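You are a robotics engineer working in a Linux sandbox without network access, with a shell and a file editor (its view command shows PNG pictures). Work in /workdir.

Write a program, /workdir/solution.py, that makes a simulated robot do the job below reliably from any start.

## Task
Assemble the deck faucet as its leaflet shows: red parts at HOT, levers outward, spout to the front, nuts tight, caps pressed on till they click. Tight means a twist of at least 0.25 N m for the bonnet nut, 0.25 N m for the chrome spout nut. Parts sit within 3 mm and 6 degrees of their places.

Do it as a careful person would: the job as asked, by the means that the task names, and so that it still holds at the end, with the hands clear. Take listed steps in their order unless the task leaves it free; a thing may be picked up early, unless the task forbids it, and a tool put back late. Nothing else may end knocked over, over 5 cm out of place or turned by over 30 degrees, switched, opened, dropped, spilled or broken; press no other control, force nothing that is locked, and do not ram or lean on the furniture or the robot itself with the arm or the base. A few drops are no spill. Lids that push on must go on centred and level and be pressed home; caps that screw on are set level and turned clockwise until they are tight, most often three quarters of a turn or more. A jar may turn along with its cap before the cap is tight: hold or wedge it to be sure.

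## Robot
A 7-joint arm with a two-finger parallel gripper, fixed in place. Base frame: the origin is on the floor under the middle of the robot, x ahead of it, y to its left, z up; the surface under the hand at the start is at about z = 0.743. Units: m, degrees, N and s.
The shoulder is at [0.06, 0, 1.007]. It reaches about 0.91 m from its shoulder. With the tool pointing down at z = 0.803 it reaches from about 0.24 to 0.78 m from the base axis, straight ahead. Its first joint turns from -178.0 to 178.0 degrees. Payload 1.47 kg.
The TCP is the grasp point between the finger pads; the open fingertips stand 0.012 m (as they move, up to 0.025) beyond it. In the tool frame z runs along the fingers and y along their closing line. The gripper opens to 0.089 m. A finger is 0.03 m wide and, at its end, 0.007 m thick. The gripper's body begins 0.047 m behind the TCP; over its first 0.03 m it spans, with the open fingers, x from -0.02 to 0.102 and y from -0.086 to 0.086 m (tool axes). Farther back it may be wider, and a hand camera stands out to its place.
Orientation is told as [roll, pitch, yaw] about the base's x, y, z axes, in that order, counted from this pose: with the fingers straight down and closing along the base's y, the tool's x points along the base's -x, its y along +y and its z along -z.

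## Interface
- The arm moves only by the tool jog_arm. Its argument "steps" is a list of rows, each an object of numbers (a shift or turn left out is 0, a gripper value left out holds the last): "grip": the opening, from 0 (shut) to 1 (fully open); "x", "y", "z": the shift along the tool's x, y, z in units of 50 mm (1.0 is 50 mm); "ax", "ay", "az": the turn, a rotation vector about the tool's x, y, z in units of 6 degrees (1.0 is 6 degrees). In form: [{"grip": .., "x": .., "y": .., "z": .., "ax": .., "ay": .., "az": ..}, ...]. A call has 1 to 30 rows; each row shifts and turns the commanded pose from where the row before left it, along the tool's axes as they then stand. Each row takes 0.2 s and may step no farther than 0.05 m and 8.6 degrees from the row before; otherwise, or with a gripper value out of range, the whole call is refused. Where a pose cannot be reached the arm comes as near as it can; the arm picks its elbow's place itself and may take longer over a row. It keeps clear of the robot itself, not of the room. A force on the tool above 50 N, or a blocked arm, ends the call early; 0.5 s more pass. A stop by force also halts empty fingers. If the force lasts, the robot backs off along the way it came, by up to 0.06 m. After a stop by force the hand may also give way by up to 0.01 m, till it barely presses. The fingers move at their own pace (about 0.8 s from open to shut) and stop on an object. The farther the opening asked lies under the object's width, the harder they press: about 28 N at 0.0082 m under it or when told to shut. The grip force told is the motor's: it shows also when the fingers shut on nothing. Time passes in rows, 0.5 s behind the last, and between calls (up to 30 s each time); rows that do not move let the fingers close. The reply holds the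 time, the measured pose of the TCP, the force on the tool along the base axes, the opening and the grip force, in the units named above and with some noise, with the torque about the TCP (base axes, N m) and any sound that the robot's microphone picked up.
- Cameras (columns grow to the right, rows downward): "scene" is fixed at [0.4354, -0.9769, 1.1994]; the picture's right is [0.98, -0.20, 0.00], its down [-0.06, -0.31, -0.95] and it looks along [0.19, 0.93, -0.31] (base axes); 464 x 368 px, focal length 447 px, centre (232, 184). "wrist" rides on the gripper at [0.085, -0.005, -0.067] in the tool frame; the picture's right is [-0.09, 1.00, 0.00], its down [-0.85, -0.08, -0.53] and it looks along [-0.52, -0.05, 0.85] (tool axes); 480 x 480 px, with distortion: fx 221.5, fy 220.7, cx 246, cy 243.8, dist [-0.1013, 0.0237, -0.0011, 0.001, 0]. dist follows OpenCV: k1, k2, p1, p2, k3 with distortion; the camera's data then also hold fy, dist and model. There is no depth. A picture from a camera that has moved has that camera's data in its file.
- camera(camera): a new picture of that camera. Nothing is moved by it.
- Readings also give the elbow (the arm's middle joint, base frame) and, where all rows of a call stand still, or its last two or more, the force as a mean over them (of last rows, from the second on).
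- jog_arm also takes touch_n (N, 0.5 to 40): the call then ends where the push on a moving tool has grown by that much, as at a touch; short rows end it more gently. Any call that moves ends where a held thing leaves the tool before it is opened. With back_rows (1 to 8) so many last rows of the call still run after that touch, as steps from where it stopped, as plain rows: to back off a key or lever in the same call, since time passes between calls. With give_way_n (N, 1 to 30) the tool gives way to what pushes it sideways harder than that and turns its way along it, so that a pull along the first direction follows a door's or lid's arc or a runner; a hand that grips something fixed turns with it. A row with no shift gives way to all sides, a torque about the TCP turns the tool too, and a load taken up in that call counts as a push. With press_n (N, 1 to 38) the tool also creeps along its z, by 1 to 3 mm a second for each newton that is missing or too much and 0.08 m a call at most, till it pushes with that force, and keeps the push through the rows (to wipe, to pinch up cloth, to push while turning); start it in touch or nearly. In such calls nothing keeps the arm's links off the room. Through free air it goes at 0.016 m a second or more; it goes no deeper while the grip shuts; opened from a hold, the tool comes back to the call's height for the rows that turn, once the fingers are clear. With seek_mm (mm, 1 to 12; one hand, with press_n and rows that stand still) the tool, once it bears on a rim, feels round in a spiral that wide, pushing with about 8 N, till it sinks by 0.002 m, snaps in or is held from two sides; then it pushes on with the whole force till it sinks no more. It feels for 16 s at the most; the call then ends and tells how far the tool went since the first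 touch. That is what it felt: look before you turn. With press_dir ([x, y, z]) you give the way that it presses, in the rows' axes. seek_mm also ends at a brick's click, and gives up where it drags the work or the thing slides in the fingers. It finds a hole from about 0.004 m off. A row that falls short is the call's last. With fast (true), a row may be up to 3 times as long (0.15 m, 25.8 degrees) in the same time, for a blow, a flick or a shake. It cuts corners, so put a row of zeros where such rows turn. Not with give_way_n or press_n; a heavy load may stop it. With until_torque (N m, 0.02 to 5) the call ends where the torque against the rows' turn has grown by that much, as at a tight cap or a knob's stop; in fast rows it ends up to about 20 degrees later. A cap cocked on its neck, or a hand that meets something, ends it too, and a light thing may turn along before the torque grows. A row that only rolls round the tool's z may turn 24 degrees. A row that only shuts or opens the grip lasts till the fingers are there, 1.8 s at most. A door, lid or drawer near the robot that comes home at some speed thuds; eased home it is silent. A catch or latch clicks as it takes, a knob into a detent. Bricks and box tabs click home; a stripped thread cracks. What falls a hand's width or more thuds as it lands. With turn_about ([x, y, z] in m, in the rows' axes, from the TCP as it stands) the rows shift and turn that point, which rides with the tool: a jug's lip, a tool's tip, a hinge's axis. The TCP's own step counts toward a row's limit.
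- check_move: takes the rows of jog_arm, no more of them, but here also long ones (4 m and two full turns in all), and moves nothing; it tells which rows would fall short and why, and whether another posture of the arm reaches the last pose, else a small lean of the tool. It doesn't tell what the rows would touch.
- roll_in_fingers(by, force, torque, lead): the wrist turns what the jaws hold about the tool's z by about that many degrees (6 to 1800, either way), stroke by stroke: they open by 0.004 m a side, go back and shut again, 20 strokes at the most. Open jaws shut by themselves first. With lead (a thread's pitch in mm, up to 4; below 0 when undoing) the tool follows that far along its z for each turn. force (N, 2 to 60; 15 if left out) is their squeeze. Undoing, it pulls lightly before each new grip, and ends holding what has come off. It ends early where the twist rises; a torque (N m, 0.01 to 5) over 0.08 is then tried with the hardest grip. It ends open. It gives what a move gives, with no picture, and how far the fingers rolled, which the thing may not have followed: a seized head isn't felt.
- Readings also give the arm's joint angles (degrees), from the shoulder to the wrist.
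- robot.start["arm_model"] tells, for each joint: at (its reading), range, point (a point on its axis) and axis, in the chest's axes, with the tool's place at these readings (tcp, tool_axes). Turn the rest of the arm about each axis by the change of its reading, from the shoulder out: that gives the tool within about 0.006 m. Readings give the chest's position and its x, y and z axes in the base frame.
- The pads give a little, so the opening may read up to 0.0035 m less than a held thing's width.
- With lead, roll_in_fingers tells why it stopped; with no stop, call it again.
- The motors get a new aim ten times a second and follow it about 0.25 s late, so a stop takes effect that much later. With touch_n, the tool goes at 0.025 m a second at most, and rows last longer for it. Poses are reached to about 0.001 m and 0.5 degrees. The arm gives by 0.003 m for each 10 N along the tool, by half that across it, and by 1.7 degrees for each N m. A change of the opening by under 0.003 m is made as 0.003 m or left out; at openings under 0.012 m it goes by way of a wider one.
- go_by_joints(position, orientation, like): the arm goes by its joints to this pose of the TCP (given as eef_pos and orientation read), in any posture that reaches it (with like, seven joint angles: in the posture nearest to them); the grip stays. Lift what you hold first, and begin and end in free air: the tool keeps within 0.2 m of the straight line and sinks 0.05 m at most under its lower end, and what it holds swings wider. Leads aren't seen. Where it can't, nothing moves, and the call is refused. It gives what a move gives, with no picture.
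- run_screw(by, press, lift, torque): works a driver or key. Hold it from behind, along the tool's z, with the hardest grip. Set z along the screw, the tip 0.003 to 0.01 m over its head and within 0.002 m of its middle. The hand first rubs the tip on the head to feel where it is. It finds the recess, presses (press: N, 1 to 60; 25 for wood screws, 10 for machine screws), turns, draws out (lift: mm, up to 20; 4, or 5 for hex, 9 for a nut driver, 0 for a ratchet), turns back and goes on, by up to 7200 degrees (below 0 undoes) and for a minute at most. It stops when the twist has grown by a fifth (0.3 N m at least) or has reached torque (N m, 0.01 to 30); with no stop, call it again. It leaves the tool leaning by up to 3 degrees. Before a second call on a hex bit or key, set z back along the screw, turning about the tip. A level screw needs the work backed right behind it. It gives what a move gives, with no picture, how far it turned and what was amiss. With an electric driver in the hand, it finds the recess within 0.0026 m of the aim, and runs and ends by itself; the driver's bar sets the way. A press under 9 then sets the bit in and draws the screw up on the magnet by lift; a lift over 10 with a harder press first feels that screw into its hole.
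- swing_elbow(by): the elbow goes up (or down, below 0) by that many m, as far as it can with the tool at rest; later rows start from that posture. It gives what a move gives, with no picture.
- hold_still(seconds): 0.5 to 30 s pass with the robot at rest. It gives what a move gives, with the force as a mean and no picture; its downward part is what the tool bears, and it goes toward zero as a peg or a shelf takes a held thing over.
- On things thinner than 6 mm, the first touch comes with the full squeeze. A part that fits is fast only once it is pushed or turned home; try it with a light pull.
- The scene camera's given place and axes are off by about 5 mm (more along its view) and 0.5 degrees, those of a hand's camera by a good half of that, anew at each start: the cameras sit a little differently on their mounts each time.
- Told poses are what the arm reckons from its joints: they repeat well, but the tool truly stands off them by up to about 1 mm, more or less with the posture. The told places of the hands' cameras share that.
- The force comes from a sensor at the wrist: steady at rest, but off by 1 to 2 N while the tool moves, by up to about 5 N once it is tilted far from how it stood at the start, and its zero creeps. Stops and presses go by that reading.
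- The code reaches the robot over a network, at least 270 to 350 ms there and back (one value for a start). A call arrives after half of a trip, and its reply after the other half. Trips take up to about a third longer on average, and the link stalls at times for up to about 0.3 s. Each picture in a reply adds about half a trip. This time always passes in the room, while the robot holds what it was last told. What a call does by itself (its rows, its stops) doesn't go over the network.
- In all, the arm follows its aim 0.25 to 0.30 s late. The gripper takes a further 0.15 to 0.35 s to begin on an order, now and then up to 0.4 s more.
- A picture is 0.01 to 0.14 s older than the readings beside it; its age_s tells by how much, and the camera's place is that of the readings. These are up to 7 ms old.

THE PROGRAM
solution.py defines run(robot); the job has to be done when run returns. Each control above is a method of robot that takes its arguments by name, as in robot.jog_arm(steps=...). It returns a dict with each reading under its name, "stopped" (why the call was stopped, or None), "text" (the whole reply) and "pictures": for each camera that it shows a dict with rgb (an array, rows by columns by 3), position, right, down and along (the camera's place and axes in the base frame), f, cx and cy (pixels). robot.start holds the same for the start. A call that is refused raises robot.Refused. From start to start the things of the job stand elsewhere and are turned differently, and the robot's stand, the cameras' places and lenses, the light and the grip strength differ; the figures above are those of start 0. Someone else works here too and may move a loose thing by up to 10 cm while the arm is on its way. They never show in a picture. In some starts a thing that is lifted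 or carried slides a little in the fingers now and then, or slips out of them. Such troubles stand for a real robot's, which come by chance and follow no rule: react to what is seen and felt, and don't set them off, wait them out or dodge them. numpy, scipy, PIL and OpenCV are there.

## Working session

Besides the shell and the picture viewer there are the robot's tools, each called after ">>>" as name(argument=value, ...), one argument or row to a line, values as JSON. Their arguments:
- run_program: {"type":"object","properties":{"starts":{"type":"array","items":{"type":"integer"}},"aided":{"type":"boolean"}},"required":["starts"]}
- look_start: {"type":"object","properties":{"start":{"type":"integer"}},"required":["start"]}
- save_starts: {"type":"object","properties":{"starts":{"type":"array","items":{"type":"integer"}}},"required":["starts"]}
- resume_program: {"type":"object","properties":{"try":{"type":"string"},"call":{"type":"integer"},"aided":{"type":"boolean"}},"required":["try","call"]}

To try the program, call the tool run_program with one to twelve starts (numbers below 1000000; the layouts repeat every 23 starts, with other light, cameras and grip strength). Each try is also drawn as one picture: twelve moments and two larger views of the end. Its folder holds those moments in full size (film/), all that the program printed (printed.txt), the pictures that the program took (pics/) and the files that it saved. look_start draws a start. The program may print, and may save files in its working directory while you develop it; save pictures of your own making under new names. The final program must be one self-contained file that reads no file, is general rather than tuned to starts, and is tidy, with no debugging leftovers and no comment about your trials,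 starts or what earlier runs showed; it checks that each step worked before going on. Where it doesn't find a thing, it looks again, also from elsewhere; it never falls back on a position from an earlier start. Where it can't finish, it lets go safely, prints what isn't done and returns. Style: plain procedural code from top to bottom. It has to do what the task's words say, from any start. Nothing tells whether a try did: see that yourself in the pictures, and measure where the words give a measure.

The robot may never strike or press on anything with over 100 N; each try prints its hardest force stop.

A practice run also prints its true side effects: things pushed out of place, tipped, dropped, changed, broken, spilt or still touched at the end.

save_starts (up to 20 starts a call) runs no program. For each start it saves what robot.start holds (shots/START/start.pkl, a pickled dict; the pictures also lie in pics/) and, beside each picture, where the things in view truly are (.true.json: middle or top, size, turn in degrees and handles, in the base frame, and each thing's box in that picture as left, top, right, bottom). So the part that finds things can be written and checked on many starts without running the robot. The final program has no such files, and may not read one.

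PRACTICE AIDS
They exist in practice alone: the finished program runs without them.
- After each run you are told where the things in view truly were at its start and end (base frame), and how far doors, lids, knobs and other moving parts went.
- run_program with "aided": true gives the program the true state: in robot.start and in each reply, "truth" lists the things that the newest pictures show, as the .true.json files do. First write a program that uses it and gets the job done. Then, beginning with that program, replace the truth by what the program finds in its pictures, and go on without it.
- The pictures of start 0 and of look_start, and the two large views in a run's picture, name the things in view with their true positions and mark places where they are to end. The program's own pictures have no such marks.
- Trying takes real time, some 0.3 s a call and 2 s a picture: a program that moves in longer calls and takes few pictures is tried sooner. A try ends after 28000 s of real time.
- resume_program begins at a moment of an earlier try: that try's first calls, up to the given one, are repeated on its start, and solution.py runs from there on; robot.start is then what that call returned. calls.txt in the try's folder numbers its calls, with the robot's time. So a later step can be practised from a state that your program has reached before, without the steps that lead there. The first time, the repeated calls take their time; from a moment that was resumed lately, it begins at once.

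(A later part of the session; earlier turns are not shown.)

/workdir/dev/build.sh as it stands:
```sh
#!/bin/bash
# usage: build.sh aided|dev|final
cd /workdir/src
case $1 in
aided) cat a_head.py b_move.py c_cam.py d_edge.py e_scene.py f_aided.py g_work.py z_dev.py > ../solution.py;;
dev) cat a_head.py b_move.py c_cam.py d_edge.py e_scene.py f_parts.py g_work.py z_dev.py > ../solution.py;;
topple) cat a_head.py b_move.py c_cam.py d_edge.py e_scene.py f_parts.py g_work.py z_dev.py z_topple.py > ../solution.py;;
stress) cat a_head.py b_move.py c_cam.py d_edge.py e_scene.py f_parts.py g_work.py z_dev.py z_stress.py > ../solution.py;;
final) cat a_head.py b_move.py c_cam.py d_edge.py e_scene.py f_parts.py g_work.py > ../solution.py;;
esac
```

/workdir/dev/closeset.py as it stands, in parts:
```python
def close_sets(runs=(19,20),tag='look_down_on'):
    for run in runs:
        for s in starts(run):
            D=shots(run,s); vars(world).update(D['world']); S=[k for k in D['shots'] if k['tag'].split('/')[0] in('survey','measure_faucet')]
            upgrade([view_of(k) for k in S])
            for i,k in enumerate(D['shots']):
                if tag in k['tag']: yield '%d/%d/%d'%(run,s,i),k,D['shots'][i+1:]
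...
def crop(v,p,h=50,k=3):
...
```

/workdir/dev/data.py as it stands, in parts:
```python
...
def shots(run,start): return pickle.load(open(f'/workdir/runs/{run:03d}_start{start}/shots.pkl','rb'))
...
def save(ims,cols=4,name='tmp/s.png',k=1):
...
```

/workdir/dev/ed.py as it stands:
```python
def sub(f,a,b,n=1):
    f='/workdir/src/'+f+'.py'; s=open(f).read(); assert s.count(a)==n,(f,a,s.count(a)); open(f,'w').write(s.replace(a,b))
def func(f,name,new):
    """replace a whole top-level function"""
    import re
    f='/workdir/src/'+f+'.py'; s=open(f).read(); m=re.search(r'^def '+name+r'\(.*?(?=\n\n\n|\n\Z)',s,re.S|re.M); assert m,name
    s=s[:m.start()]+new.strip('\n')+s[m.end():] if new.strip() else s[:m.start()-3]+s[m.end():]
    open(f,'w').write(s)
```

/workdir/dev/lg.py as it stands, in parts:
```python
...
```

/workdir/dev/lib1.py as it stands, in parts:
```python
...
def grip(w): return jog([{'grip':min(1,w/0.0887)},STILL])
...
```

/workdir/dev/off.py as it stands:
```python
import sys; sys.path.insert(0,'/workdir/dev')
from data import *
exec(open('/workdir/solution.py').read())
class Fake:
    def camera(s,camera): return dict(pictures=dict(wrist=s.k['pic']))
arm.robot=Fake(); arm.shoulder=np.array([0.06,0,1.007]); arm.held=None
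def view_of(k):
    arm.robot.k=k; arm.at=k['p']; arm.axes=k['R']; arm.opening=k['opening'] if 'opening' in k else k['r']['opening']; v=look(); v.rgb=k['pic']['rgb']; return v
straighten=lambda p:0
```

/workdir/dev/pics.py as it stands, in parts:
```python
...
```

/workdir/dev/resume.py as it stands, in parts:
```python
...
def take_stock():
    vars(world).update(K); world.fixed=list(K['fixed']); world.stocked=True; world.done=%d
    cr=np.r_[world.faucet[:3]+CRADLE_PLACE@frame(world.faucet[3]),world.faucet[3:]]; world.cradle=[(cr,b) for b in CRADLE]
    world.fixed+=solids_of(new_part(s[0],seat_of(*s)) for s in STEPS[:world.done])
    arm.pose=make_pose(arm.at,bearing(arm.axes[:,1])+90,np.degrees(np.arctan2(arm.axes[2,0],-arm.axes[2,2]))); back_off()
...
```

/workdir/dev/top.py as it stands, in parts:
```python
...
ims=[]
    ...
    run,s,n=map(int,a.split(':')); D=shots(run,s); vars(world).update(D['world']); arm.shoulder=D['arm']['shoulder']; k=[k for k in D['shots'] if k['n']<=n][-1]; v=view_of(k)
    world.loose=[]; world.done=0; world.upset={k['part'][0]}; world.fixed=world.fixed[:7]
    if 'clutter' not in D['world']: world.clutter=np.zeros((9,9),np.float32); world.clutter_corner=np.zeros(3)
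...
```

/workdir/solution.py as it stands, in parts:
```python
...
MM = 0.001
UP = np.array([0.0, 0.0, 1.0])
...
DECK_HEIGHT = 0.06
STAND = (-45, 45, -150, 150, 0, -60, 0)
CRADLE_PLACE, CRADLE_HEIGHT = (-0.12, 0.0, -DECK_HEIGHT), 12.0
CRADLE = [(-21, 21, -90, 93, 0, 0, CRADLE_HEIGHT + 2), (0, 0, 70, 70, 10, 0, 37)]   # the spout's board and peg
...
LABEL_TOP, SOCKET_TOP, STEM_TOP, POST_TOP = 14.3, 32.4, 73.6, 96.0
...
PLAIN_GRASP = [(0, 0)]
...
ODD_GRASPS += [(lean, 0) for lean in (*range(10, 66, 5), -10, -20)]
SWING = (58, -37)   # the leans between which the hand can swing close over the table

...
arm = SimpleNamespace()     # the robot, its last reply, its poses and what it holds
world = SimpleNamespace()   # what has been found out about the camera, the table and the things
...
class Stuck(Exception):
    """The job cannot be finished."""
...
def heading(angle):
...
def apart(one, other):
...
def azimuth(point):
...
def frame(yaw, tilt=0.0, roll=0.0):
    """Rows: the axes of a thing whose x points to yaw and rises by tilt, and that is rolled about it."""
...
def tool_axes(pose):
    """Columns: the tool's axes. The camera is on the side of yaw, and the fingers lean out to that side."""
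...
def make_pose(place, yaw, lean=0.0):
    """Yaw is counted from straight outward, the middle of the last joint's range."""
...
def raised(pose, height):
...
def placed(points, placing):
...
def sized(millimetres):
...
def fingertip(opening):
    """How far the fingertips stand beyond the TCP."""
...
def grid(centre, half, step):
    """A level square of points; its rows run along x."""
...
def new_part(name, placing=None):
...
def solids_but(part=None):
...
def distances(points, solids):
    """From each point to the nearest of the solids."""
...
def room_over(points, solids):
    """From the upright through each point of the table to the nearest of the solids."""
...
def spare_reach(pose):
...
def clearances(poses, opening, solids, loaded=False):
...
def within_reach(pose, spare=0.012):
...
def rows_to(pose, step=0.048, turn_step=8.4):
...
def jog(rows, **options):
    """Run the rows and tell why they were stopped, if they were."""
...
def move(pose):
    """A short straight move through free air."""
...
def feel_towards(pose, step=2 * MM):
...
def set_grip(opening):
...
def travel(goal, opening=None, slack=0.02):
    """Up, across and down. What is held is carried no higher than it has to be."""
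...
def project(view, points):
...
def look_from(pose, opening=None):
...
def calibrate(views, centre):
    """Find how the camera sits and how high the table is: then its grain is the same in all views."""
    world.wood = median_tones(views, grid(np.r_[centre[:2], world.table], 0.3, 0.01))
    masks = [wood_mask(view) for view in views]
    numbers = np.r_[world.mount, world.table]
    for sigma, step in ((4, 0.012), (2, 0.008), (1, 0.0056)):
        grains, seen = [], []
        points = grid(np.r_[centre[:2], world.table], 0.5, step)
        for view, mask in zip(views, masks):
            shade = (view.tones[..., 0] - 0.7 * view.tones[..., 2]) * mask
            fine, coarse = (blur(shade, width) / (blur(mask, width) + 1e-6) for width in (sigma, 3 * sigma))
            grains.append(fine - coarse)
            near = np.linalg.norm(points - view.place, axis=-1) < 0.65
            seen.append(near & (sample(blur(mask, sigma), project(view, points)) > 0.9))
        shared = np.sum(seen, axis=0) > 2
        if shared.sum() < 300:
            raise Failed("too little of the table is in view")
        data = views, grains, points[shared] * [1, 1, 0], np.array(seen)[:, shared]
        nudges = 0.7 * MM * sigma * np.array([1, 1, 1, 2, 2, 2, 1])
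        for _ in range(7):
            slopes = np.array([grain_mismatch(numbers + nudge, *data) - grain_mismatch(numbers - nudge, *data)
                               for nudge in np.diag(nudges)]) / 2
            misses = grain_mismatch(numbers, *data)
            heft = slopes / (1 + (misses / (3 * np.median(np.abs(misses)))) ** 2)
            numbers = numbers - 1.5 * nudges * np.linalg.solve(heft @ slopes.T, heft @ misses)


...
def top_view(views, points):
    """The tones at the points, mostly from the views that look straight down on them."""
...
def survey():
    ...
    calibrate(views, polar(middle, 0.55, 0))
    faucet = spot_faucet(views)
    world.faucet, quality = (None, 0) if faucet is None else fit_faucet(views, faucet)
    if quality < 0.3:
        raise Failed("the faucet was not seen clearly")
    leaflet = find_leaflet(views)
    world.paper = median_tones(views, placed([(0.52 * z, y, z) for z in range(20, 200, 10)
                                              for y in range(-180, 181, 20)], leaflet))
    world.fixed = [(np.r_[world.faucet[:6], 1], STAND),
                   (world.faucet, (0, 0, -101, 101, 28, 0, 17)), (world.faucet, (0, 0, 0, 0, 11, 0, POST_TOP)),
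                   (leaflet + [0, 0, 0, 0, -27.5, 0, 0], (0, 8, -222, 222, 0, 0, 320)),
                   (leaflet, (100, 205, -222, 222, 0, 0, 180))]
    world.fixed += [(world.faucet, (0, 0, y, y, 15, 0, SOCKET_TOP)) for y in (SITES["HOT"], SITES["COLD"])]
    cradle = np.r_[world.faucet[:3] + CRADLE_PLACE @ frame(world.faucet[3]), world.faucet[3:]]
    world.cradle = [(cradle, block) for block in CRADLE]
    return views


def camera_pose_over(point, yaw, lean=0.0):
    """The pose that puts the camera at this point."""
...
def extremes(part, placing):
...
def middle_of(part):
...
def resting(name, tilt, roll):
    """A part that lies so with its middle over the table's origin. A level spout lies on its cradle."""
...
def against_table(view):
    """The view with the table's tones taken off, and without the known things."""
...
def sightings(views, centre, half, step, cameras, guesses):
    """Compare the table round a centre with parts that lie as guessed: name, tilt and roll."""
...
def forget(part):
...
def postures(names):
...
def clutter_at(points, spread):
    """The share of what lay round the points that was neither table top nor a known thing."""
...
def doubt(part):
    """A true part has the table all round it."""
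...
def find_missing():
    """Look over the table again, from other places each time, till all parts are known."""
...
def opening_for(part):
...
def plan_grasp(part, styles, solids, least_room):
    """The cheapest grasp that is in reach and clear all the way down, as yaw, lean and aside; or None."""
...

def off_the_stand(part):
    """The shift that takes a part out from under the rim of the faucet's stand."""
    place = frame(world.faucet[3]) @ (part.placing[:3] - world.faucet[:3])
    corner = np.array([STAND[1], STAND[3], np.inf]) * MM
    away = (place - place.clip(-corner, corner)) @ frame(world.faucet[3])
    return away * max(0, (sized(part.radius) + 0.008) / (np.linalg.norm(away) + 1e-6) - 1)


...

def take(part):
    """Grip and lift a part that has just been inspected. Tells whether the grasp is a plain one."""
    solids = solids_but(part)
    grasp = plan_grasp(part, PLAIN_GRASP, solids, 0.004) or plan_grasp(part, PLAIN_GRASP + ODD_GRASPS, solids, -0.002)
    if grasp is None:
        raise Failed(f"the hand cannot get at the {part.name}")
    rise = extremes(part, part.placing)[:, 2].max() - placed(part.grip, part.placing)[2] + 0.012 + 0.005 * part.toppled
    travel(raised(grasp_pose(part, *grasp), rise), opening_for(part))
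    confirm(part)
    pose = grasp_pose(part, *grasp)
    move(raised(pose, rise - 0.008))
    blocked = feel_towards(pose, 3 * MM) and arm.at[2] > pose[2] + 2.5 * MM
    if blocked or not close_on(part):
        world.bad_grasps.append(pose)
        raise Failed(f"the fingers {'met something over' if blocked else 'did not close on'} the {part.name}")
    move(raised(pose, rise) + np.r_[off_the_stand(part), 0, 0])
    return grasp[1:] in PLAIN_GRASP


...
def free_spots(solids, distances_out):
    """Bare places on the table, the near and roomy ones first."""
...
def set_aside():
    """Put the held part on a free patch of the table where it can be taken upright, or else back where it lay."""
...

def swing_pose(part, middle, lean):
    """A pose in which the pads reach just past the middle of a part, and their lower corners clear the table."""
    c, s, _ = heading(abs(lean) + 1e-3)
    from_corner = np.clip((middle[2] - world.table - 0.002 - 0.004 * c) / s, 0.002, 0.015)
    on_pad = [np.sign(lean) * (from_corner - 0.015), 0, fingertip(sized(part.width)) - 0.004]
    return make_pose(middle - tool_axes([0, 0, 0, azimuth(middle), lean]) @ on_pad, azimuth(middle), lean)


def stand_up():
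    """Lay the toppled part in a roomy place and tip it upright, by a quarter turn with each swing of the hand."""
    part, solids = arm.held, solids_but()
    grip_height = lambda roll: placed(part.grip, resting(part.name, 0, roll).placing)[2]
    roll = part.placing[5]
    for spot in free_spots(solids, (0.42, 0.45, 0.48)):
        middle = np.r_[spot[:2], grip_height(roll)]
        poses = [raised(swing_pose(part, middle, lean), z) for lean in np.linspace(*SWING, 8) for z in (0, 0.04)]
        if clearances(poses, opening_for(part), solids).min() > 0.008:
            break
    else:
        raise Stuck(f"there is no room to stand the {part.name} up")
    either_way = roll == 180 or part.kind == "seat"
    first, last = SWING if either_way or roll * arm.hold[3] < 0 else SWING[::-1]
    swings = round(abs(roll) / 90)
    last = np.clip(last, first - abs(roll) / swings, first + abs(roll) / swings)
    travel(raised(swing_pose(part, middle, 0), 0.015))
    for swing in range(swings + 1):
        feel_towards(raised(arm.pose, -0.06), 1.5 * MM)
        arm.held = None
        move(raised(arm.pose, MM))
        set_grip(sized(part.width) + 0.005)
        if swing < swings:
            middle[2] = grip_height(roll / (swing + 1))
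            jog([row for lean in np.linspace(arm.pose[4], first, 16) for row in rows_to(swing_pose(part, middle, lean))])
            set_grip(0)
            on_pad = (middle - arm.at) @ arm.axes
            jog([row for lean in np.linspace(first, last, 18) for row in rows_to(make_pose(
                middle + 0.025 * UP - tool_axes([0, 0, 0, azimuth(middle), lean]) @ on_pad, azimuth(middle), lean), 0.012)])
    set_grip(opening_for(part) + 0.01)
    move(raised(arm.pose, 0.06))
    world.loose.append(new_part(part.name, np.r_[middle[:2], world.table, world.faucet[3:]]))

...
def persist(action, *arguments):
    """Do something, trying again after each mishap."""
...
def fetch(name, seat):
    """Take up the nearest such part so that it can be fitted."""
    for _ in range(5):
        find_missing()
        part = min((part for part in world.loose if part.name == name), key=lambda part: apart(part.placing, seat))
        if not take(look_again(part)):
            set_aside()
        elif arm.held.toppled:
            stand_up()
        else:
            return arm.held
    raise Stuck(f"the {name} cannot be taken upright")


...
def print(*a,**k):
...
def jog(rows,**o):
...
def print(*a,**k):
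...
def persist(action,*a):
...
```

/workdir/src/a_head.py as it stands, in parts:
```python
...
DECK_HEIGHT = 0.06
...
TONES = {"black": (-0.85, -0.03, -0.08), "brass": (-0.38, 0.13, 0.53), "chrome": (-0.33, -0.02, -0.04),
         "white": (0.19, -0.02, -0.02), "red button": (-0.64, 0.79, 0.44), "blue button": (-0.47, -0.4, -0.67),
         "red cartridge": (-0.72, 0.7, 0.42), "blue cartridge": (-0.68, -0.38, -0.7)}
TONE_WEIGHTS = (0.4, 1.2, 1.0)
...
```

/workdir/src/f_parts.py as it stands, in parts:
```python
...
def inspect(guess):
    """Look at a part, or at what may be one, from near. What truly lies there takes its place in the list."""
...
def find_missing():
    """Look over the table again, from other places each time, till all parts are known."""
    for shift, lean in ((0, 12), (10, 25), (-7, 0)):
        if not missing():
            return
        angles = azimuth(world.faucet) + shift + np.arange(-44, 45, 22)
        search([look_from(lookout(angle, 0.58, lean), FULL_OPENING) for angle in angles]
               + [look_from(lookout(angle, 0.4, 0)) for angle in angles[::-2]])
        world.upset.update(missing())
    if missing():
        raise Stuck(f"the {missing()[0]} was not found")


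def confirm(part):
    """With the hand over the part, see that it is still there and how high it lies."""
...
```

```bash
cd /workdir; python3 dev/lg.py 39 77 896 905 | cut -c1-130;  python3 dev/lg.py 39 77 994 998 | cut -c1-130; python3 dev/lg.py 39 77 1041 1048 | cut -c1-130; python3 dev/lg.py 39 77 1090 1094 | cut -c1-130; python3 dev/lg.py 39 76 880 900 stand_up | cut -c1-130
```

```text
faucet [  0.6433  -0.2062   0.7973 -10.5268   0.       0.       0.9934]
896 fetch/stand_up -172.9,264.6,-31.8 y21 F 0,1,-0 Tz-0.14 o27.3  T -162.2,269.1,-54.3 y95 t180
897 stand_up/set_grip -173.0,264.5,-32.0 y21 F -0,1,0 Tz-0.16 o20.7  T -161.2,269.3,-54.3 y95 t180
898 fetch/stand_up -143.3,275.4,-16.6 y21 F 0,1,-0 Tz0.00 o20.7  T -164.0,267.7,-29.3 y111 t90
899 stand_up/feel_towards -143.0,276.1,-30.7 y21 F 0,1,0 Tz0.03 o20.7 row 12: touch T -163.0,267.9,-43.3 y111 t90
900 stand_up/move -143.0,276.1,-29.8 y21 F 0,0,-0 Tz0.01 o20.7  T -163.0,267.9,-42.3 y111 t90
901 stand_up/set_grip -143.0,276.1,-29.9 y21 F 0,0,-0 Tz0.01 o27.3  T -189.5,268.1,-54.3 y44 t180
902 fetch/stand_up -176.9,264.1,-31.2 y21 F 0,1,1 Tz-0.10 o27.3  T -189.5,268.1,-53.3 y44 t174
903 stand_up/set_grip -176.9,263.5,-31.7 y21 F -0,1,-0 Tz-0.13 o0.0  T -192.7,263.4,-54.3 y44 t180
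904 fetch/stand_up -147.5,274.9,-8.6 y21 F 0,1,-0 Tz0.04 o0.0  T -192.7,263.4,-54.3 y44 t180
905 stand_up/feel_towards -146.7,275.2,-31.7 y21 F -0,0,1 Tz0.02 o0.0 row 18: touch T -192.7,263.4,-54.3 y44 t180
faucet [  0.6433  -0.2062   0.7973 -10.5268   0.       0.       0.9934]
994 stand_up/move -198.7,255.0,-30.0 y21 F 0,1,-0 Tz0.02 o21.1  T -218.2,247.5,-41.3 y112 t90
995 stand_up/set_grip -198.6,255.0,-30.0 y21 F 0,1,-0 Tz0.03 o27.3  T -225.0,212.7,-54.3 y162 t180
996 fetch/stand_up -233.1,242.2,-31.7 y21 F -0,1,-0 Tz-0.13 o27.3  T -224.8,211.7,-54.3 y162 t180
997 stand_up/set_grip -232.9,242.2,-31.9 y21 F -0,1,0 Tz-0.12 o0.0  T -224.8,211.7,-54.3 y162 t180
998 fetch/stand_up -204.4,253.4,-9.7 y21 F 0,1,-0 Tz0.06 o0.0  T -224.8,211.7,-54.3 y162 t180
faucet [  0.6433  -0.2062   0.7973 -10.5268   0.       0.       0.9934]
1041 stand_up/move -198.7,255.1,-30.0 y21 F 0,0,-0 Tz0.01 o21.5  T -218.2,247.5,-42.3 y112 t90
1042 stand_up/set_grip -198.7,255.1,-30.0 y21 F 0,0,-0 Tz0.01 o26.5  T -231.5,236.9,-54.3 y173 t180
1043 fetch/stand_up -232.0,241.3,-32.1 y21 F -0,1,0 Tz-0.15 o26.5  T -233.0,239.6,-54.3 y176 t180
1044 stand_up/set_grip -231.8,241.5,-32.3 y21 F 0,1,-0 Tz-0.12 o19.9  T -233.2,240.6,-54.3 y177 t180
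1045 fetch/stand_up -202.4,253.4,-9.1 y21 F 1,1,-0 Tz0.01 o19.9  T -223.0,245.6,-7.3 y113 t91
1046 stand_up/feel_towards -202.3,253.6,-30.8 y21 F 0,1,0 Tz0.03 o19.9 row 17: touch T -223.0,245.6,-29.3 y113 t90
1047 stand_up/move -201.8,253.1,-30.0 y21 F 0,1,-0 Tz0.03 o19.9  T -221.8,244.8,-28.3 y113 t90
1048 stand_up/set_grip -202.0,253.0,-30.2 y21 F -0,1,-0 Tz0.03 o26.9  T -226.2,235.8,-49.3 y40 t90
faucet [  0.6433  -0.2062   0.7973 -10.5268   0.       0.       0.9934]
1090 stand_up/move -198.8,255.2,-30.0 y21 F 0,0,-0 Tz-0.01 o21.5  T -219.2,247.3,-42.3 y112 t90
1091 stand_up/set_grip -198.8,255.2,-30.0 y21 F 0,0,-0 Tz-0.01 o26.9  T -236.8,237.9,-54.3 y186 t180
1092 fetch/stand_up -232.6,242.0,-31.3 y21 F 0,1,0 Tz-0.09 o26.9  T -236.8,237.9,-54.3 y186 t180
1093 stand_up/set_grip -232.0,241.6,-31.2 y21 F 0,1,2 Tz-0.12 o0.0  T -244.2,239.6,-54.3 y188 t180
1094 fetch/stand_up -232.2,241.2,-12.3 y21 F -0,1,-0 Tz-0.13 o0.0 row 3: the held thing left the tool T -244.2,239.6,-54.3 y188 t1
faucet [ 0.6527 -0.0263  0.7971  6.3496  0.      0.      0.9958]
883 stand_up/travel -212.5,-209.7,-17.7 y-39 F 0,1,-0 Tz0.02 o21.3  T -212.3,-210.5,-38.1 y-143 t179
884 stand_up/feel_towards -212.2,-210.2,-33.5 y-39 F 0,1,0 Tz0.02 o21.3 row 14: touch T -212.3,-210.5,-54.1 y-143 t180
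885 stand_up/move -212.4,-210.5,-32.7 y-39 F 0,1,0 Tz0.01 o21.3  T -212.3,-210.5,-53.1 y-143 t180
886 stand_up/set_grip -212.3,-210.5,-32.7 y-39 F 0,1,-0 Tz0.02 o27.4  T -212.3,-210.5,-55.1 y-143 t180
887 fetch/stand_up -221.3,-201.9,-32.6 y-39 F 0,1,-0 Tz-0.16 o27.4  T -212.3,-210.5,-55.1 y-143 t180
888 stand_up/set_grip -221.2,-202.2,-32.5 y-39 F 0,1,-0 Tz-0.17 o21.3  T -211.3,-210.6,-54.1 y-143 t180
889 fetch/stand_up -194.8,-222.1,-17.4 y-39 F 0,1,-0 Tz0.07 o20.9  T -212.1,-208.5,-31.1 y-128 t90
890 stand_up/feel_towards -195.1,-222.2,-31.2 y-39 F 0,1,0 Tz0.09 o20.9 row 11: touch T -212.1,-208.5,-44.1 y-128 t90
891 stand_up/move -196.2,-221.9,-30.3 y-39 F 0,1,-0 Tz0.07 o20.9  T -214.0,-208.3,-43.1 y-128 t90
892 stand_up/set_grip -195.9,-222.1,-31.4 y-39 F 0,1,-0 Tz0.07 o26.2  T -213.3,-210.4,-50.1 y-130 t90
893 fetch/stand_up -223.6,-200.8,-32.0 y-39 F 0,1,-0 Tz-0.20 o26.2  T -213.3,-210.4,-50.1 y-130 t90
894 stand_up/set_grip -223.4,-200.8,-32.3 y-39 F 0,1,-0 Tz-0.19 o20.9  T -213.2,-209.4,-50.1 y-129 t90
895 fetch/stand_up -199.9,-219.4,-9.8 y-39 F 1,1,-0 Tz0.09 o20.9  T -214.0,-208.3,-24.1 y-112 t1
896 stand_up/feel_towards -199.0,-220.4,-31.4 y-39 F 0,1,1 Tz0.09 o20.9 row 17: touch T -213.2,-209.4,-45.1 y-112 t1
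897 stand_up/move -198.9,-220.4,-30.3 y-39 F 1,1,0 Tz0.09 o20.9  T -213.2,-209.4,-44.1 y-112 t1
898 stand_up/set_grip -198.9,-220.4,-30.4 y-39 F 1,1,0 Tz0.08 o27.4  T -215.6,-213.2,-55.1 y-113 t0
899 stand_up/set_grip -198.9,-220.4,-30.4 y-39 F 1,1,0 Tz0.09 o44.1  T -215.6,-213.2,-55.1 y-113 t0
900 stand_up/move -199.3,-220.3,29.9 y-39 F 1,1,0 Tz0.09 o44.1  T -215.6,-213.2,-55.1 y-113 t0
```

```bash
cd /workdir; python3 dev/lg.py 39 77 465 506 'take/feel' | cut -c1-150; sed -n '/^435 /,/^506 /p' runs/039_start77/log.txt | grep 'guess bonnet' | cut -c1-140 | tail -3;  sed -n '/^1258 /,$p' runs/039_start77/log.txt | grep 'guess' | cut -c1-140 | head; grep -E '^(50[0-9]|129[0-9]|127[0-9]) .*picture' runs/039_start77/log.txt | cut -c1-70 | tr '\n' ' '; dev/build.sh dev; python3 dev/pics.py 1 39:77:500 39:77:1279 39:76:1020 39:76:299
```

```text
faucet [  0.6433  -0.2062   0.7973 -10.5268   0.       0.       0.9934]
475 take/feel_towards -81.2,-63.0,-7.1 y136 F -1,-0,0 Tz0.00 o51.9 row 7: touch T -78.5,-66.3,-40.3 y-158 t90
482 take/feel_towards -81.6,-63.7,-7.4 y-45 F -1,0,0 Tz-0.01 o51.9 row 7: touch T -78.5,-66.3,-40.3 y-158 t90
489 take/feel_towards -81.4,-62.8,-7.1 y-44 F -1,0,-0 Tz-0.01 o51.9 row 7: touch T -78.5,-66.3,-40.3 y-158 t90
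496 take/feel_towards -81.5,-63.1,-7.1 y-45 F -0,-0,-0 Tz-0.01 o51.9 row 7: touch T -78.5,-66.3,-40.3 y-158 t90
506 take/feel_towards -81.7,-62.7,-7.2 y-45 F -1,-0,-0 Tz-0.01 o51.9 row 8: touch T -78.5,-66.3,-40.3 y-158 t90
  guess bonnet nut 0.78 [ 0.555 -0.264] -> bonnet nut r90 m1.73 l0.79 q0.69 e24 [0. 0.] | bonnet nut r90 m1.34 l0.69 q0.55 e15 [14.  3.]
  guess bonnet nut 0.79 [ 0.555 -0.264] -> bonnet nut r90 m1.73 l0.79 q0.69 e24 [-0. -0.] | bonnet nut r90 m1.33 l0.69 q0.53 e16 [14.  3.]
  guess bonnet nut 0.79 [ 0.555 -0.264] -> bonnet nut r90 m1.74 l0.79 q0.71 e25 [ 0. -0.] | bonnet nut r90 m1.37 l0.69 q0.55 e16 [ 6. 16.]
  guess spout 0.70 [ 0.538 -0.118] -> spout r0 m1.58 l0.71 q0.54 e74 [-0.  0.] | spout r0 m1.13 l0.63 q0.17 e-22 [-2. 24.]
  guess spout 0.74 [ 0.587 -0.14 ] -> spout r0 m1.37 l0.62 q0.29 e10 [3. 3.] | spout r0 m1.28 l0.60 q0.23 e-5 [15. 13.]
  guess spout 0.75 [ 0.594 -0.13 ] -> spout r0 m1.37 l0.62 q0.29 e8 [ 1. -5.] | spout r0 m1.23 l0.61 q0.28 e7 [9. 4.]
  guess spout 0.74 [ 0.589 -0.14 ] -> spout r0 m1.38 l0.63 q0.31 e12 [1. 3.] | spout r0 m1.30 l0.61 q0.26 e2 [12. 12.]
502 fit/fetch/look_again/inspect/look_down_on/look_from picture 139 504 fit/fetch/take/confirm picture 140 509 fit/fetch/look_again/inspect/look_down_on/look_from picture 141 1271 fit/fetch/find_missing/look_from picture 320 1273 fit/fetch/find_missing/look_from picture 321 1275 fit/fetch/find_missing/look_from picture 322 1277 fit/fetch/find_missing/look_from picture 323 1279 fit/fetch/find_missing/look_from picture 324 1291 fit/fetch/find_missing/look_from picture 330 1293 fit/fetch/find_missing/look_from picture 331 1295 fit/fetch/find_missing/look_from picture 332 1297 fit/fetch/find_missing/look_from picture 333 1299 fit/fetch/find_missing/look_from picture 334 
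```

View /workdir/tmp/s.png

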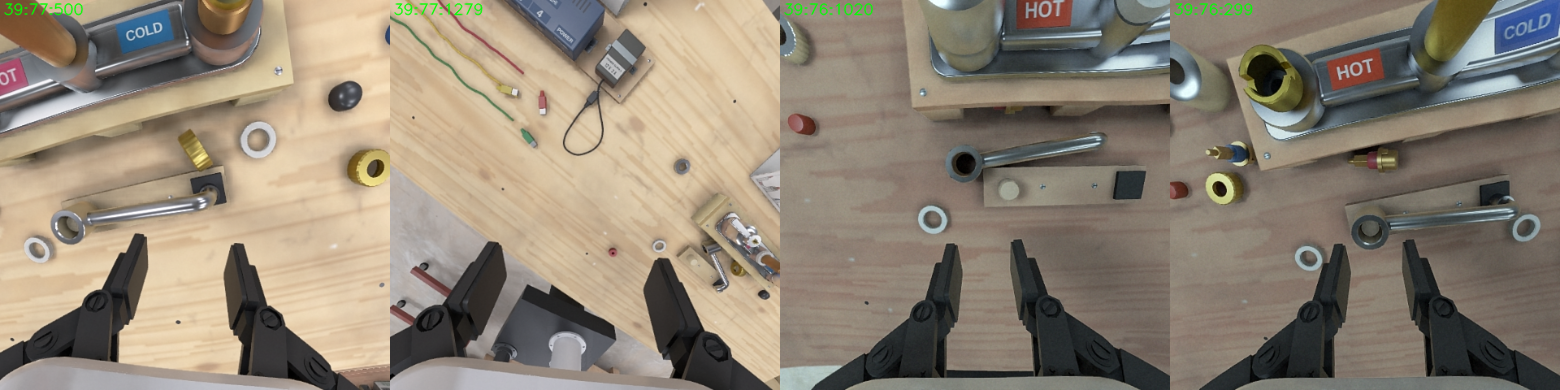

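```bash
cd /workdir; cat dev/slips.py | head -20; python3 dev/slips.py 016 019 020 021 022 023 028 029 030 031 033 034 036 039 2>&1 | cut -c1-130 | tail -60
```

```text
import sys,re; sys.path.insert(0,'/workdir/dev')
from data import *
nrun=0
for p in sorted(glob.glob('runs/%s_start*'%sys.argv[1])):
    run,s=int(p[5:8]),int(p.split('start')[1])
    try: D=shots(run,s); F=D['world']['faucet']; C=D['calls']; F[6]
    except Exception: continue
    R=np.array([uu(F[3]),uu(F[3]+90),[0,0,1]]); nrun+=1
    A=sorted([(c['n'],c['r'].get('truth') or []) for c in C]+[(c['n'],c['truth']) for c in D['shots']],key=lambda c:c[0])
    for c in C:
        if 'left the tool' in c['ex'] and c.get('part'):
            nm=c['part'][0]; old={tuple(t['centre']) for n,T in A if n<c['n'] for t in T}
            new=[t for n,T in A if c['n']<=n<=c['n']+8 for t in T if KN.get(t['name'])==nm and tuple(t['centre']) not in old]
            at=R@(c['r']['eef_pos']-F[:3])*1000
            print(run,s,c['n'],nm,'hand',at.round(),'->',new and ((R@(new[-1]['centre']-F[:3])*1000).round(),new[-1]['tilt']))
print(nrun)
0
```

```bash
cd /workdir; python3 dev/slips.py '0[123]?' 2>&1 | sed 's/array//; s/[][(),.]//g; s/  */ /g' | grep -v '^39 77 1[01]' | tr '\n' ';'
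```

```text
22 5 424 bonnet nut hand -9 -131 134 -> -8 -188 -53 180;22 5 677 bonnet nut hand -96 -306 -13 -> -65 -242 -53 0;23 22 118 cover hand 87 -285 11 -> 81 -289 -45 0;23 22 215 red cartridge hand -123 -219 42 -> -155 -256 -34 0;23 5 208 seat hand -101 -168 21 -> -152 -191 -52 0;28 30 118 seat hand -19 130 90 -> -71 202 -52 90;28 30 271 cover hand 48 185 76 -> 54 193 -46 0;28 30 423 ring hand 0 1 153 -> -2511 993 -784 90;28 34 316 cover hand -17 -155 130 -> 11 -200 -44 0;29 38 80 cover hand 30 231 2 -> 61 182 -45 0;29 38 455 ring hand -12 9 155 -> 55 59 -57 0;30 43 279 lever hand -98 385 -7 -> -72 383 -52 0;30 45 91 red cartridge hand 1 -179 30 -> -15 -233 -50 106;30 45 134 bonnet nut hand -140 -275 -9 -> -91 -316 -53 0;30 45 268 red cartridge hand -32 30 137 -> -34 -57 -50 105;30 49 158 cover hand 62 -292 10 -> 137 -273 -43 0;30 49 319 bonnet nut hand -30 -326 -8 -> -31 -334 -53 0;30 49 464 blue button hand -130 -137 38 -> -122 -119 -54 180;31 42 306 cover hand -7 -121 151 -> -30 -188 -44 180;31 51 106 red cartridge hand -81 -166 72 -> -109 -108 -49 106;31 58 112 red cartridge hand 0 -178 34 -> -60 -162 -51 106;31 60 326 lever hand -38 335 5 -> -27 355 -54 175;33 51 82 seat hand -97 -152 40 -> -148 -155 -49 90;33 51 178 red cartridge hand -219 -187 30 -> -247 -233 -49 106;34 60 98 lever hand -111 262 5 -> -146 269 -52 0;36 64 154 cover hand -26 -205 57 -> 116 -190 -36 90;36 68 323 cover hand -52 -145 118 -> -224 -271 -35 90;36 72 234 bonnet nut hand -217 -197 -9 -> -231 -200 -53 0;36 72 360 lever hand -55 315 4 -> -60 371 -52 0;36 73 115 bonnet nut hand 40 -183 -9 -> 37 -184 -52 0;36 73 179 cover hand -247 -306 -4 -> -209 -319 -44 0;39 77 323 red cartridge hand -167 283 5 -> -173 299 -50 106;39 77 544 bonnet nut hand -133 -243 -9 -> -132 -245 -53 0;70;
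```

```bash
cd /workdir; cp -r src tmp/src_v6; cat > tmp/e.py <<'EOF'
exec(open('dev/ed.py').read())
sub('a_head','STAND = (-45, 45, -150, 150, 0, -60, 0)\n','''DECK = (-45, 45, -150, 150, 0, -14, 0)
DECK_FEET = [(-42, 42, y - 22, y + 22, 0, -60, -14) for y in (-127, 0, 127)]
''')
sub('a_head','SWING = (58, -37) ','SWING = (64, -37) ')
sub('e_scene','''    world.fixed = [(np.r_[world.faucet[:6], 1], STAND),
                   (world.faucet, (0, 0, -101, 101, 28, 0, 17)), (world.faucet, (0, 0, 0, 0, 11, 0, POST_TOP)),
''','''    world.fixed = [(np.r_[world.faucet[:6], 1], DECK),
                   (world.faucet, (0, 0, -101, 101, 28, 0, 17)), (world.faucet, (0, 0, 0, 0, 11, 0, POST_TOP)),
''')
sub('e_scene','''    cradle = np.r_[''','''    world.fixed += [(np.r_[world.faucet[:6], 1], foot) for foot in DECK_FEET]
    cradle = np.r_[''')
func('g_work','off_the_stand','')
func('f_parts','look_down_on','''
def from_under_deck(part):
    """The shift that takes a part out from under the rim of the deck."""
    axes = frame(world.faucet[3])[:2]
    place = axes @ (placed(part.grip, part.placing) - world.faucet[:3])
    gaps = np.abs(place) - np.array([DECK[1], DECK[3]]) * MM
    return axes[gaps.argmax()] * np.sign(place[gaps.argmax()]) * max(sized(part.radius) + 0.008 - gaps.max(), 0)


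def look_down_on(part):
    """A view from above, from as low as there is room, with the hand turned as it would take the part."""
    grasp = plan_grasp(part, PLAIN_GRASP, solids_but(part), 0.004)
    slant = np.zeros(3) if grasp else 0.55 * from_under_deck(part) / max(np.linalg.norm(from_under_deck(part)), 0.02)
    yaw, lean, _ = grasp or (azimuth(part.placing), 15 - 40 * slant @ heading(azimuth(part.placing)), 0)
    target = placed((part.grip[0] / 2, 0, part.height / 2), part.placing)
    for height in np.arange(0.16, 0.42, 0.02):
        pose = within_reach(camera_pose_over(target + height * (UP + slant), yaw, lean))
        if pose[2] > world.table + 0.1 and clearances([pose], opening_for(part), solids_but())[0] > 0.012:
            break
    return look_from(pose, opening_for(part))
''')
sub('g_work','off_the_stand(part)','from_under_deck(part)')
sub('g_work','''def take(part):''','''def ways_out(part, solids):
    """Straight shifts that take a part past nothing into more room, the best first."""
    edges, ways = extremes(part, part.placing)[::3], []
    for way in heading(world.faucet[3] + np.arange(0, 360, 10)):
        shifts = np.arange(0, 0.2, 0.01)[:, None] * way
        caught = (distances(edges + shifts[:, None], solids) < MM).mean(1)
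        free = np.cumprod(np.diff(caught, prepend=1) < 0.01) > 0
        worths = room_over(middle_of(part) + shifts, solids).clip(0, 0.06) - 0.15 * shifts @ way
        best = worths[free].argmax()
        ways += [(worths[best], shifts[best])] * int(best > 0)
    return [shift for _, shift in sorted(ways, key=lambda way: -way[0])]


def drag_out(part):
    """Lay the shut fingertips on a part that the open hand cannot get at, and slide it into the open."""
    solids, edges = solids_but(part), extremes(part, part.placing)
    tops = edges[edges[:, 2] > edges[:, 2].max() - 1.5 * MM]
    tops = [tops.mean(0), tops[room_over(tops, solids).argmax()]]
    starts = [make_pose(top + aside * heading(yaw) + fingertip(0) * UP, yaw)
              for top in tops for aside in (0, -10, 10) for yaw in world.faucet[3] + np.arange(0, 360, 30)]
    starts = [pose for pose in starts if abs(pose[3] - azimuth(pose)) < 140 and spare_reach(pose) > 0.01]
    for shift in ways_out(part, solids)[:8]:
        for start in starts:
            end = start + np.r_[shift, 0, 0]
            poses = [*np.linspace(start, end, 8)] + [raised(pose, z) for pose in (start, end) for z in (0.03, 0.06, 0.1)]
            if spare_reach(end) > 0.01 and clearances(poses, 0, solids).min() > 1.5 * MM:
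                set_grip(0)
                travel(raised(start, 0.02))
                feel_towards(raised(start, -0.003), 1.5 * MM)
                jog(rows_to(raised(end, arm.pose[2] - end[2]), 0.007), press_n=5)
                move(raised(arm.pose, 0.02))
                return


def take(part):''')
sub('g_work','''    if grasp is None:
        raise Failed''','''    if grasp is None or sum(apart(old, middle_of(part)) < 0.035 for old in world.bad_grasps) == 2:
        world.bad_grasps = []
        drag_out(part)
        forget(part)
        raise Failed''')
func('g_work','swing_pose','''
def swing_pose(part, middle, lean):
    """A pose in which the pads reach just past the middle of a part, and their lower corners clear the table."""
    c, s, _ = heading(abs(lean) + 1e-3)
    depth = min(0.004, sized(part.radius) / 5)
    from_corner = np.clip((middle[2] - world.table - 0.0017 - depth * c) / s, 0.002, 0.015)
    return pose_holding(middle, [np.sign(lean) * (from_corner - 0.015), 0, fingertip(sized(part.width)) - depth], lean)


def pose_holding(point, in_tool, lean):
    """The pose, leaning outward or inward, that has this point at this place in the tool's axes."""
    return make_pose(point - tool_axes([0, 0, 0, azimuth(point), lean]) @ in_tool, azimuth(point), lean)


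def lay_down(part):
    feel_towards(raised(arm.pose, -0.06), 1.5 * MM)
    arm.held = None
    move(raised(arm.pose, 0.5 * MM))
    set_grip(sized(part.width) + 0.005)


def tip_over(part, middle, first, last):
    """Grip the part between the fingers at the first lean, and lay it down at the last."""
    jog([row for lean in np.linspace(arm.pose[4], first, 16) for row in rows_to(swing_pose(part, middle, lean))])
    set_grip(0)
    if arm.opening > sized(part.width) / 2:
        in_tool = (middle - arm.at) @ arm.axes
        poses = [pose_holding(middle + 0.025 * UP, in_tool, lean) for lean in np.linspace(first, last, 18)]
        jog([row for pose in poses for row in rows_to(pose, 0.012)])
        lay_down(part)
''')
func('g_work','stand_up','''
def stand_up():
    """Lay the toppled part in a roomy place and tip it upright, by a quarter turn with each swing of the hand."""
    part, solids, roll = arm.held, solids_but(), arm.held.placing[5]
    rolls = (180, 90) if roll == 180 else (roll,)
    heights = [placed(part.grip, resting(part.name, 0, each).placing)[2] for each in rolls]
    for spot in free_spots(solids, (0.45, 0.48, 0.51, 0.54)):
        poses = [raised(swing_pose(part, np.r_[spot[:2], heights[0]], lean), z)
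                 for lean in np.linspace(*SWING, 8) for z in (0, 0.04)]
        if clearances(poses, opening_for(part), solids).min() > 0.008:
            break
    else:
        raise Stuck(f"there is no room to stand the {part.name} up")
    either_way = roll == 180 or part.kind == "seat"
    first, last = SWING if either_way or roll * arm.hold[3] < 0 else SWING[::-1]
    travel(raised(swing_pose(part, np.r_[spot[:2], heights[0]], 0), 0.015))
    lay_down(part)
    for height in heights:
        tip_over(part, np.r_[spot[:2], height], first, np.clip(last, first - abs(rolls[-1]), first + abs(rolls[-1])))
        if arm.opening < sized(part.width) / 2:
            break
    set_grip(opening_for(part) + 0.01)
    move(raised(arm.pose, 0.06))
    world.loose.append(new_part(part.name, np.r_[spot[:2], world.table, world.faucet[3:]]))
''')
sub('g_work','''    for _ in range(5):
        find_missing()
        part = min(''','''    for _ in range(7):
        find_missing()
        part = min(''')
EOF
python3 tmp/e.py
sed -i "s/world.fixed=list(K\['fixed'\]);/world.fixed=[(K['fixed'][0][0],DECK)]+K['fixed'][1:]+[(K['fixed'][0][0],f) for f in DECK_FEET];/" dev/resume.py
cat >> dev/resume.py <<'EOF'
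if len(sys.argv)>5: open('/workdir/solution.py','a').write('''
_missing=missing
def missing(): return [n for n in _missing() if n not in %r]
def bring_within_reach():
    world.upset={%r}
    for k in range(%d):
        persist(fetch,%r,world.faucet); print('HELD'); set_aside()
    raise Stuck('end of test')
'''%(sys.argv[6:],sys.argv[5],1,sys.argv[5]))
EOF
python3 dev/resume.py 31 52 0 0 ring
```

```text
(no output)
```

>>> resume_program(
  try="031_start52",
  call=77,
  aided=true,
)

```text
start 52: the program ran to its end; ended at 401 s after 88 calls; force stops 0; side effects: none; picture: runs/040_start52/film.png
truly, at the start (base frame, m): rubber valve seat middle [0.516, 0.264, 0.741], turned -83.0 degrees; red valve cartridge middle [0.567, 0.37, 0.76], turned -61.0 degrees; chrome valve cover middle [0.676, 0.269, 0.749], turned -62.0 degrees; faucet lever middle [0.53, 0.417, 0.741], turned 6.0 degrees; white bearing ring middle [0.595, 0.123, 0.737], turned -76.0 degrees; rubber valve seat middle [0.621, -0.214, 0.741], turned -64.0 degrees; blue valve cartridge middle [0.705, -0.155, 0.76], turned -108.0 degrees; chrome valve cover middle [0.878, -0.163, 0.749], turned -84.0 degrees; faucet lever middle [0.767, -0.33, 0.741], turned -10.0 degrees; white bearing ring middle [0.591, -0.099, 0.737], turned -60.0 degrees; swing spout middle [0.549, 0.048, 0.769], turned 13.0 degrees; bonnet nut middle [0.595, 0.295, 0.741], turned -87.0 degrees; red index button middle [0.484, -0.136, 0.739], turned -92.0 degrees; bonnet nut middle [0.73, -0.215, 0.741], turned -91.0 degrees; blue index button middle [0.43, 0.248, 0.739], turned -117.0 degrees; chrome spout nut middle [0.653, 0.389, 0.739], turned -69.0 degrees
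truly, at the end (base frame, m): rubber valve seat middle [0.516, 0.264, 0.741], turned -83.0 degrees; red valve cartridge middle [0.567, 0.37, 0.76], turned -61.0 degrees; chrome valve cover middle [0.676, 0.269, 0.749], turned -62.0 degrees; faucet lever middle [0.53, 0.417, 0.741], turned 6.0 degrees; white bearing ring middle [0.613, 0.147, 0.737], turned -74.0 degrees; rubber valve seat middle [0.621, -0.214, 0.741], turned -64.0 degrees; blue valve cartridge middle [0.705, -0.155, 0.76], turned -108.0 degrees; chrome valve cover middle [0.878, -0.163, 0.749], turned -84.0 degrees; faucet lever middle [0.767, -0.33, 0.741], turned -10.0 degrees; white bearing ring middle [0.591, -0.099, 0.737], turned -60.0 degrees; swing spout middle [0.549, 0.048, 0.769], turned 13.0 degrees; bonnet nut middle [0.595, 0.295, 0.741], turned -87.0 degrees; red index button middle [0.484, -0.136, 0.739], turned -92.0 degrees; bonnet nut middle [0.73, -0.215, 0.741], turned -91.0 degrees; blue index button middle [0.43, 0.248, 0.739], turned -117.0 degrees; chrome spout nut middle [0.653, 0.389, 0.739], turned -69.0 degrees
84 Stopped: the ring was not found. Not done: seat at HOT, seat at COLD, red
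```

```bash
cd /workdir; python3 dev/lg.py 40 52 0 300 'close_on|drag_out' | cut -c1-160 | head -30; grep 'guess ring' runs/040_start52/log.txt | cut -c1-140
```

```text
faucet [ 0.6663  0.0724  0.7932 12.5458  0.      0.      1.0123]
  guess ring 0.90 [ 0.591 -0.098] -> ring r0 m1.94 l0.91 q0.85 e52 [ 0. -2.] | spout nut r0 m1.37 l0.74 q0.52 e23 [ 0. -2.]
  guess ring 0.53 [ 0.911 -0.058] -> 
```

```bash
cd /workdir; cp solution.py tmp/keep.py; dev/build.sh dev; cat > dev/where.py <<'EOF'
"""where.py run start name x y [from]: how a place looks in the search views"""
exec(open('dev/off.py').read()); exec(open('dev/closeset.py').read())
run,s=map(int,sys.argv[1:3]); D=shots(run,s); vars(world).update(D['world']); arm.shoulder=D['arm']['shoulder']
P=np.r_[float(sys.argv[4]),float(sys.argv[5]),world.table+0.007]
S=[k for k in D['shots'] if k['tag'].endswith('find_missing/look_from') and k['n']>int((sys.argv[6:]+[0])[0])][:24]; ims=[]
cameras = [0.42 * UP] + [0.42 * UP + 0.17 * heading(angle) for angle in range(0, 360, 90)]
for i in range(0,len(S),8):
    V=[view_of(k) for k in S[i:i+8]]; A=[against_table(v) for v in V]
    for v,a in zip(V,A):
        v.rgb=np.uint8(v.rgb*(0.55+0.45*a.free[...,None])); c=project(v,P); ims.append(crop(v,P,35,2)[0] if (c>0).all() and (c<480).all() else np.zeros((140,140,3)))
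    t=top_view(A,grid(P,0.085,0.0025)); ims.append(cv2.resize(128+200*t[::-1,::-1,:3],(140,140)))
    print([(round(float(g.likeness),2),((middle_of(g)-P)[:2]*1000).round().tolist(),round(float(doubt(g)),2),round(float(clutter_at(middle_of(g)[None],0.006)[0]),2)) for g in sightings(A,P,0.03,0.0025,cameras,postures([sys.argv[3]]))[:3]])
save(ims,9)
EOF
python3 dev/where.py 40 52 ring 0.613 0.147
```

```text
[]
[(0.45, [0.0, 0.0], 0.0, 0.0)]
[]
```

View /workdir/tmp/s.png

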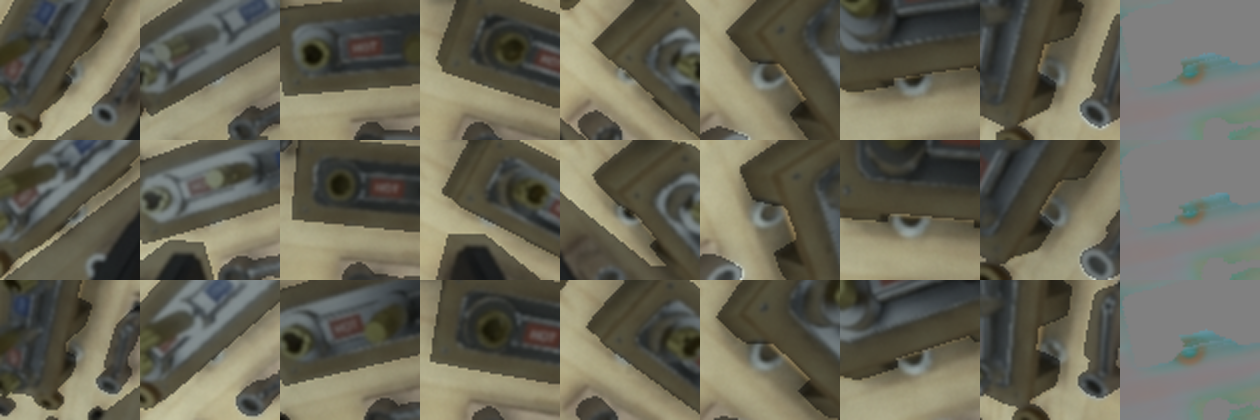

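```bash
cd /workdir; cat > tmp/e.py <<'EOF'
exec(open('dev/ed.py').read())
sub('f_parts','''        world.upset.update(missing())
''','''        world.upset.update(missing())
        for y in (-85, -42, 42, 85):
            if missing():
                under_deck = world.faucet[:3] + np.array([DECK[0], y, -DECK_HEIGHT / MM]) @ frame(world.faucet[3]) * MM
                inspect(new_part(missing()[0], np.r_[under_deck, world.faucet[3:]]))
''')
EOF
python3 tmp/e.py; python3 dev/resume.py 31 52 0 0 ring
```

```text
(no output)
```

>>> resume_program(
  try="031_start52",
  call=77,
  aided=true,
)

```text
start 52: the program ran to its end; ended at 547 s after 145 calls; force stops 0; side effects: none; picture: runs/041_start52/film.png
truly, at the start (base frame, m): rubber valve seat middle [0.516, 0.264, 0.741], turned -83.0 degrees; red valve cartridge middle [0.567, 0.37, 0.76], turned -61.0 degrees; chrome valve cover middle [0.676, 0.269, 0.749], turned -62.0 degrees; faucet lever middle [0.53, 0.417, 0.741], turned 6.0 degrees; white bearing ring middle [0.595, 0.123, 0.737], turned -76.0 degrees; rubber valve seat middle [0.621, -0.214, 0.741], turned -64.0 degrees; blue valve cartridge middle [0.705, -0.155, 0.76], turned -108.0 degrees; chrome valve cover middle [0.878, -0.163, 0.749], turned -84.0 degrees; faucet lever middle [0.767, -0.33, 0.741], turned -10.0 degrees; white bearing ring middle [0.591, -0.099, 0.737], turned -60.0 degrees; swing spout middle [0.549, 0.048, 0.769], turned 13.0 degrees; bonnet nut middle [0.595, 0.295, 0.741], turned -87.0 degrees; red index button middle [0.484, -0.136, 0.739], turned -92.0 degrees; bonnet nut middle [0.73, -0.215, 0.741], turned -91.0 degrees; blue index button middle [0.43, 0.248, 0.739], turned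 -117.0 degrees; chrome spout nut middle [0.653, 0.389, 0.739], turned -69.0 degrees
truly, at the end (base frame, m): rubber valve seat middle [0.516, 0.264, 0.741], turned -83.0 degrees; red valve cartridge middle [0.567, 0.37, 0.76], turned -61.0 degrees; chrome valve cover middle [0.676, 0.269, 0.749], turned -62.0 degrees; faucet lever middle [0.53, 0.417, 0.741], turned 6.0 degrees; white bearing ring middle [0.613, 0.147, 0.737], turned -74.0 degrees; rubber valve seat middle [0.621, -0.214, 0.741], turned -64.0 degrees; blue valve cartridge middle [0.705, -0.155, 0.76], turned -108.0 degrees; chrome valve cover middle [0.878, -0.163, 0.749], turned -84.0 degrees; faucet lever middle [0.767, -0.33, 0.741], turned -10.0 degrees; white bearing ring middle [0.591, -0.099, 0.737], turned -60.0 degrees; swing spout middle [0.549, 0.048, 0.769], turned 13.0 degrees; bonnet nut middle [0.595, 0.295, 0.741], turned -87.0 degrees; red index button middle [0.484, -0.136, 0.739], turned -92.0 degrees; bonnet nut middle [0.73, -0.215, 0.741], turned -91.0 degrees; blue index button middle [0.43, 0.248, 0.739], turned -117.0 degrees; chrome spout nut middle [0.653, 0.389, 0.739], turned -69.0 degrees
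141 Stopped: the ring was not found. Not done: seat at HOT, seat at COLD, red
```

```bash
cd /workdir; python3 dev/lg.py 41 52 0 300 'close_on|drag_out' | cut -c1-160 | head -30; grep 'guess ring' runs/041_start52/log.txt | cut -c1-140
```

```text
faucet [ 0.6663  0.0724  0.7932 12.5458  0.      0.      1.0123]
  guess ring 0.92 [ 0.591 -0.098] -> ring r0 m1.94 l0.91 q0.86 e53 [-0. -1.] | spout nut r0 m1.36 l0.74 q0.51 e21 [-0. -1.]
  guess ring 0.53 [ 0.911 -0.058] -> 
  guess ring 0.00 [ 0.641 -0.02 ] -> 
  guess ring 0.00 [0.631 0.022] -> 
  guess ring 0.00 [0.613 0.104] -> 
  guess ring 0.00 [0.604 0.146] -> spout nut r0 m1.48 l0.77 q0.42 e11 [4. 0.] | ring r0 m1.18 l0.59 q0.50 e17 [8. 1.]
  guess ring 0.00 [ 0.641 -0.02 ] -> 
  guess ring 0.00 [0.631 0.022] -> 
  guess ring 0.00 [0.613 0.104] -> 
  guess ring 0.00 [0.604 0.146] -> spout nut r0 m1.49 l0.77 q0.43 e10 [5. 1.] | ring r0 m1.18 l0.60 q0.49 e16 [8. 1.]
  guess ring 0.00 [ 0.641 -0.02 ] -> 
  guess ring 0.00 [0.631 0.022] -> 
  guess ring 0.00 [0.613 0.104] -> 
  guess ring 0.00 [0.604 0.146] -> spout nut r0 m1.48 l0.77 q0.41 e10 [4. 0.] | ring r0 m1.15 l0.59 q0.47 e15 [8. 1.]
```

```bash
cd /workdir; dev/build.sh dev; grep -B1 'spout nut r0 m1.48' runs/041_start52/log.txt | grep picture | cut -d' ' -f1 | tr '\n' ' '; sed -i 's/world.fixed=world.fixed\[:7\]/world.fixed=world.fixed[:10]/' dev/top.py; cat > tmp/t4.py <<'EOF'
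exec(open('dev/off.py').read()); exec(open('dev/closeset.py').read())
D=shots(41,52); vars(world).update(D['world']); P=np.r_[0.613,0.147,world.table+0.007]
k=[k for k in D['shots'] if 'look_down' in k['tag']][-1]; v=view_of(k); a=against_table(v)
t=top_view([a],grid(P,0.06,0.001))[::-1,::-1]
print(t[30:100:5,60,:3].T.round(2)); print((TONES['white']+world.paper-world.wood)*TONE_WEIGHTS,(TONES['chrome']+world.paper-world.wood)*TONE_WEIGHTS)
save([v.rgb,np.uint8(v.rgb*(0.55+0.45*a.free[...,None])),cv2.resize(128+300*t[...,:3],(480,480))],3,k=0.8)
EOF
python3 tmp/t4.py
```

```text
69 141 [[ 0.    0.    0.   -0.01 -0.05 -0.16 -0.19 -0.23 -0.17  0.07 -0.01 -0.01  0.03  0.04]
 [ 0.    0.    0.    0.09 -0.06 -0.02  0.    0.01 -0.07 -0.12 -0.05  0.02 -0.   -0.  ]
 [ 0.    0.    0.    0.13 -0.15 -0.07 -0.    0.01 -0.14 -0.24 -0.13  0.02  0.02  0.01]]
[ 0.095  -0.1332 -0.2572] [-0.113  -0.1332 -0.2772]
```

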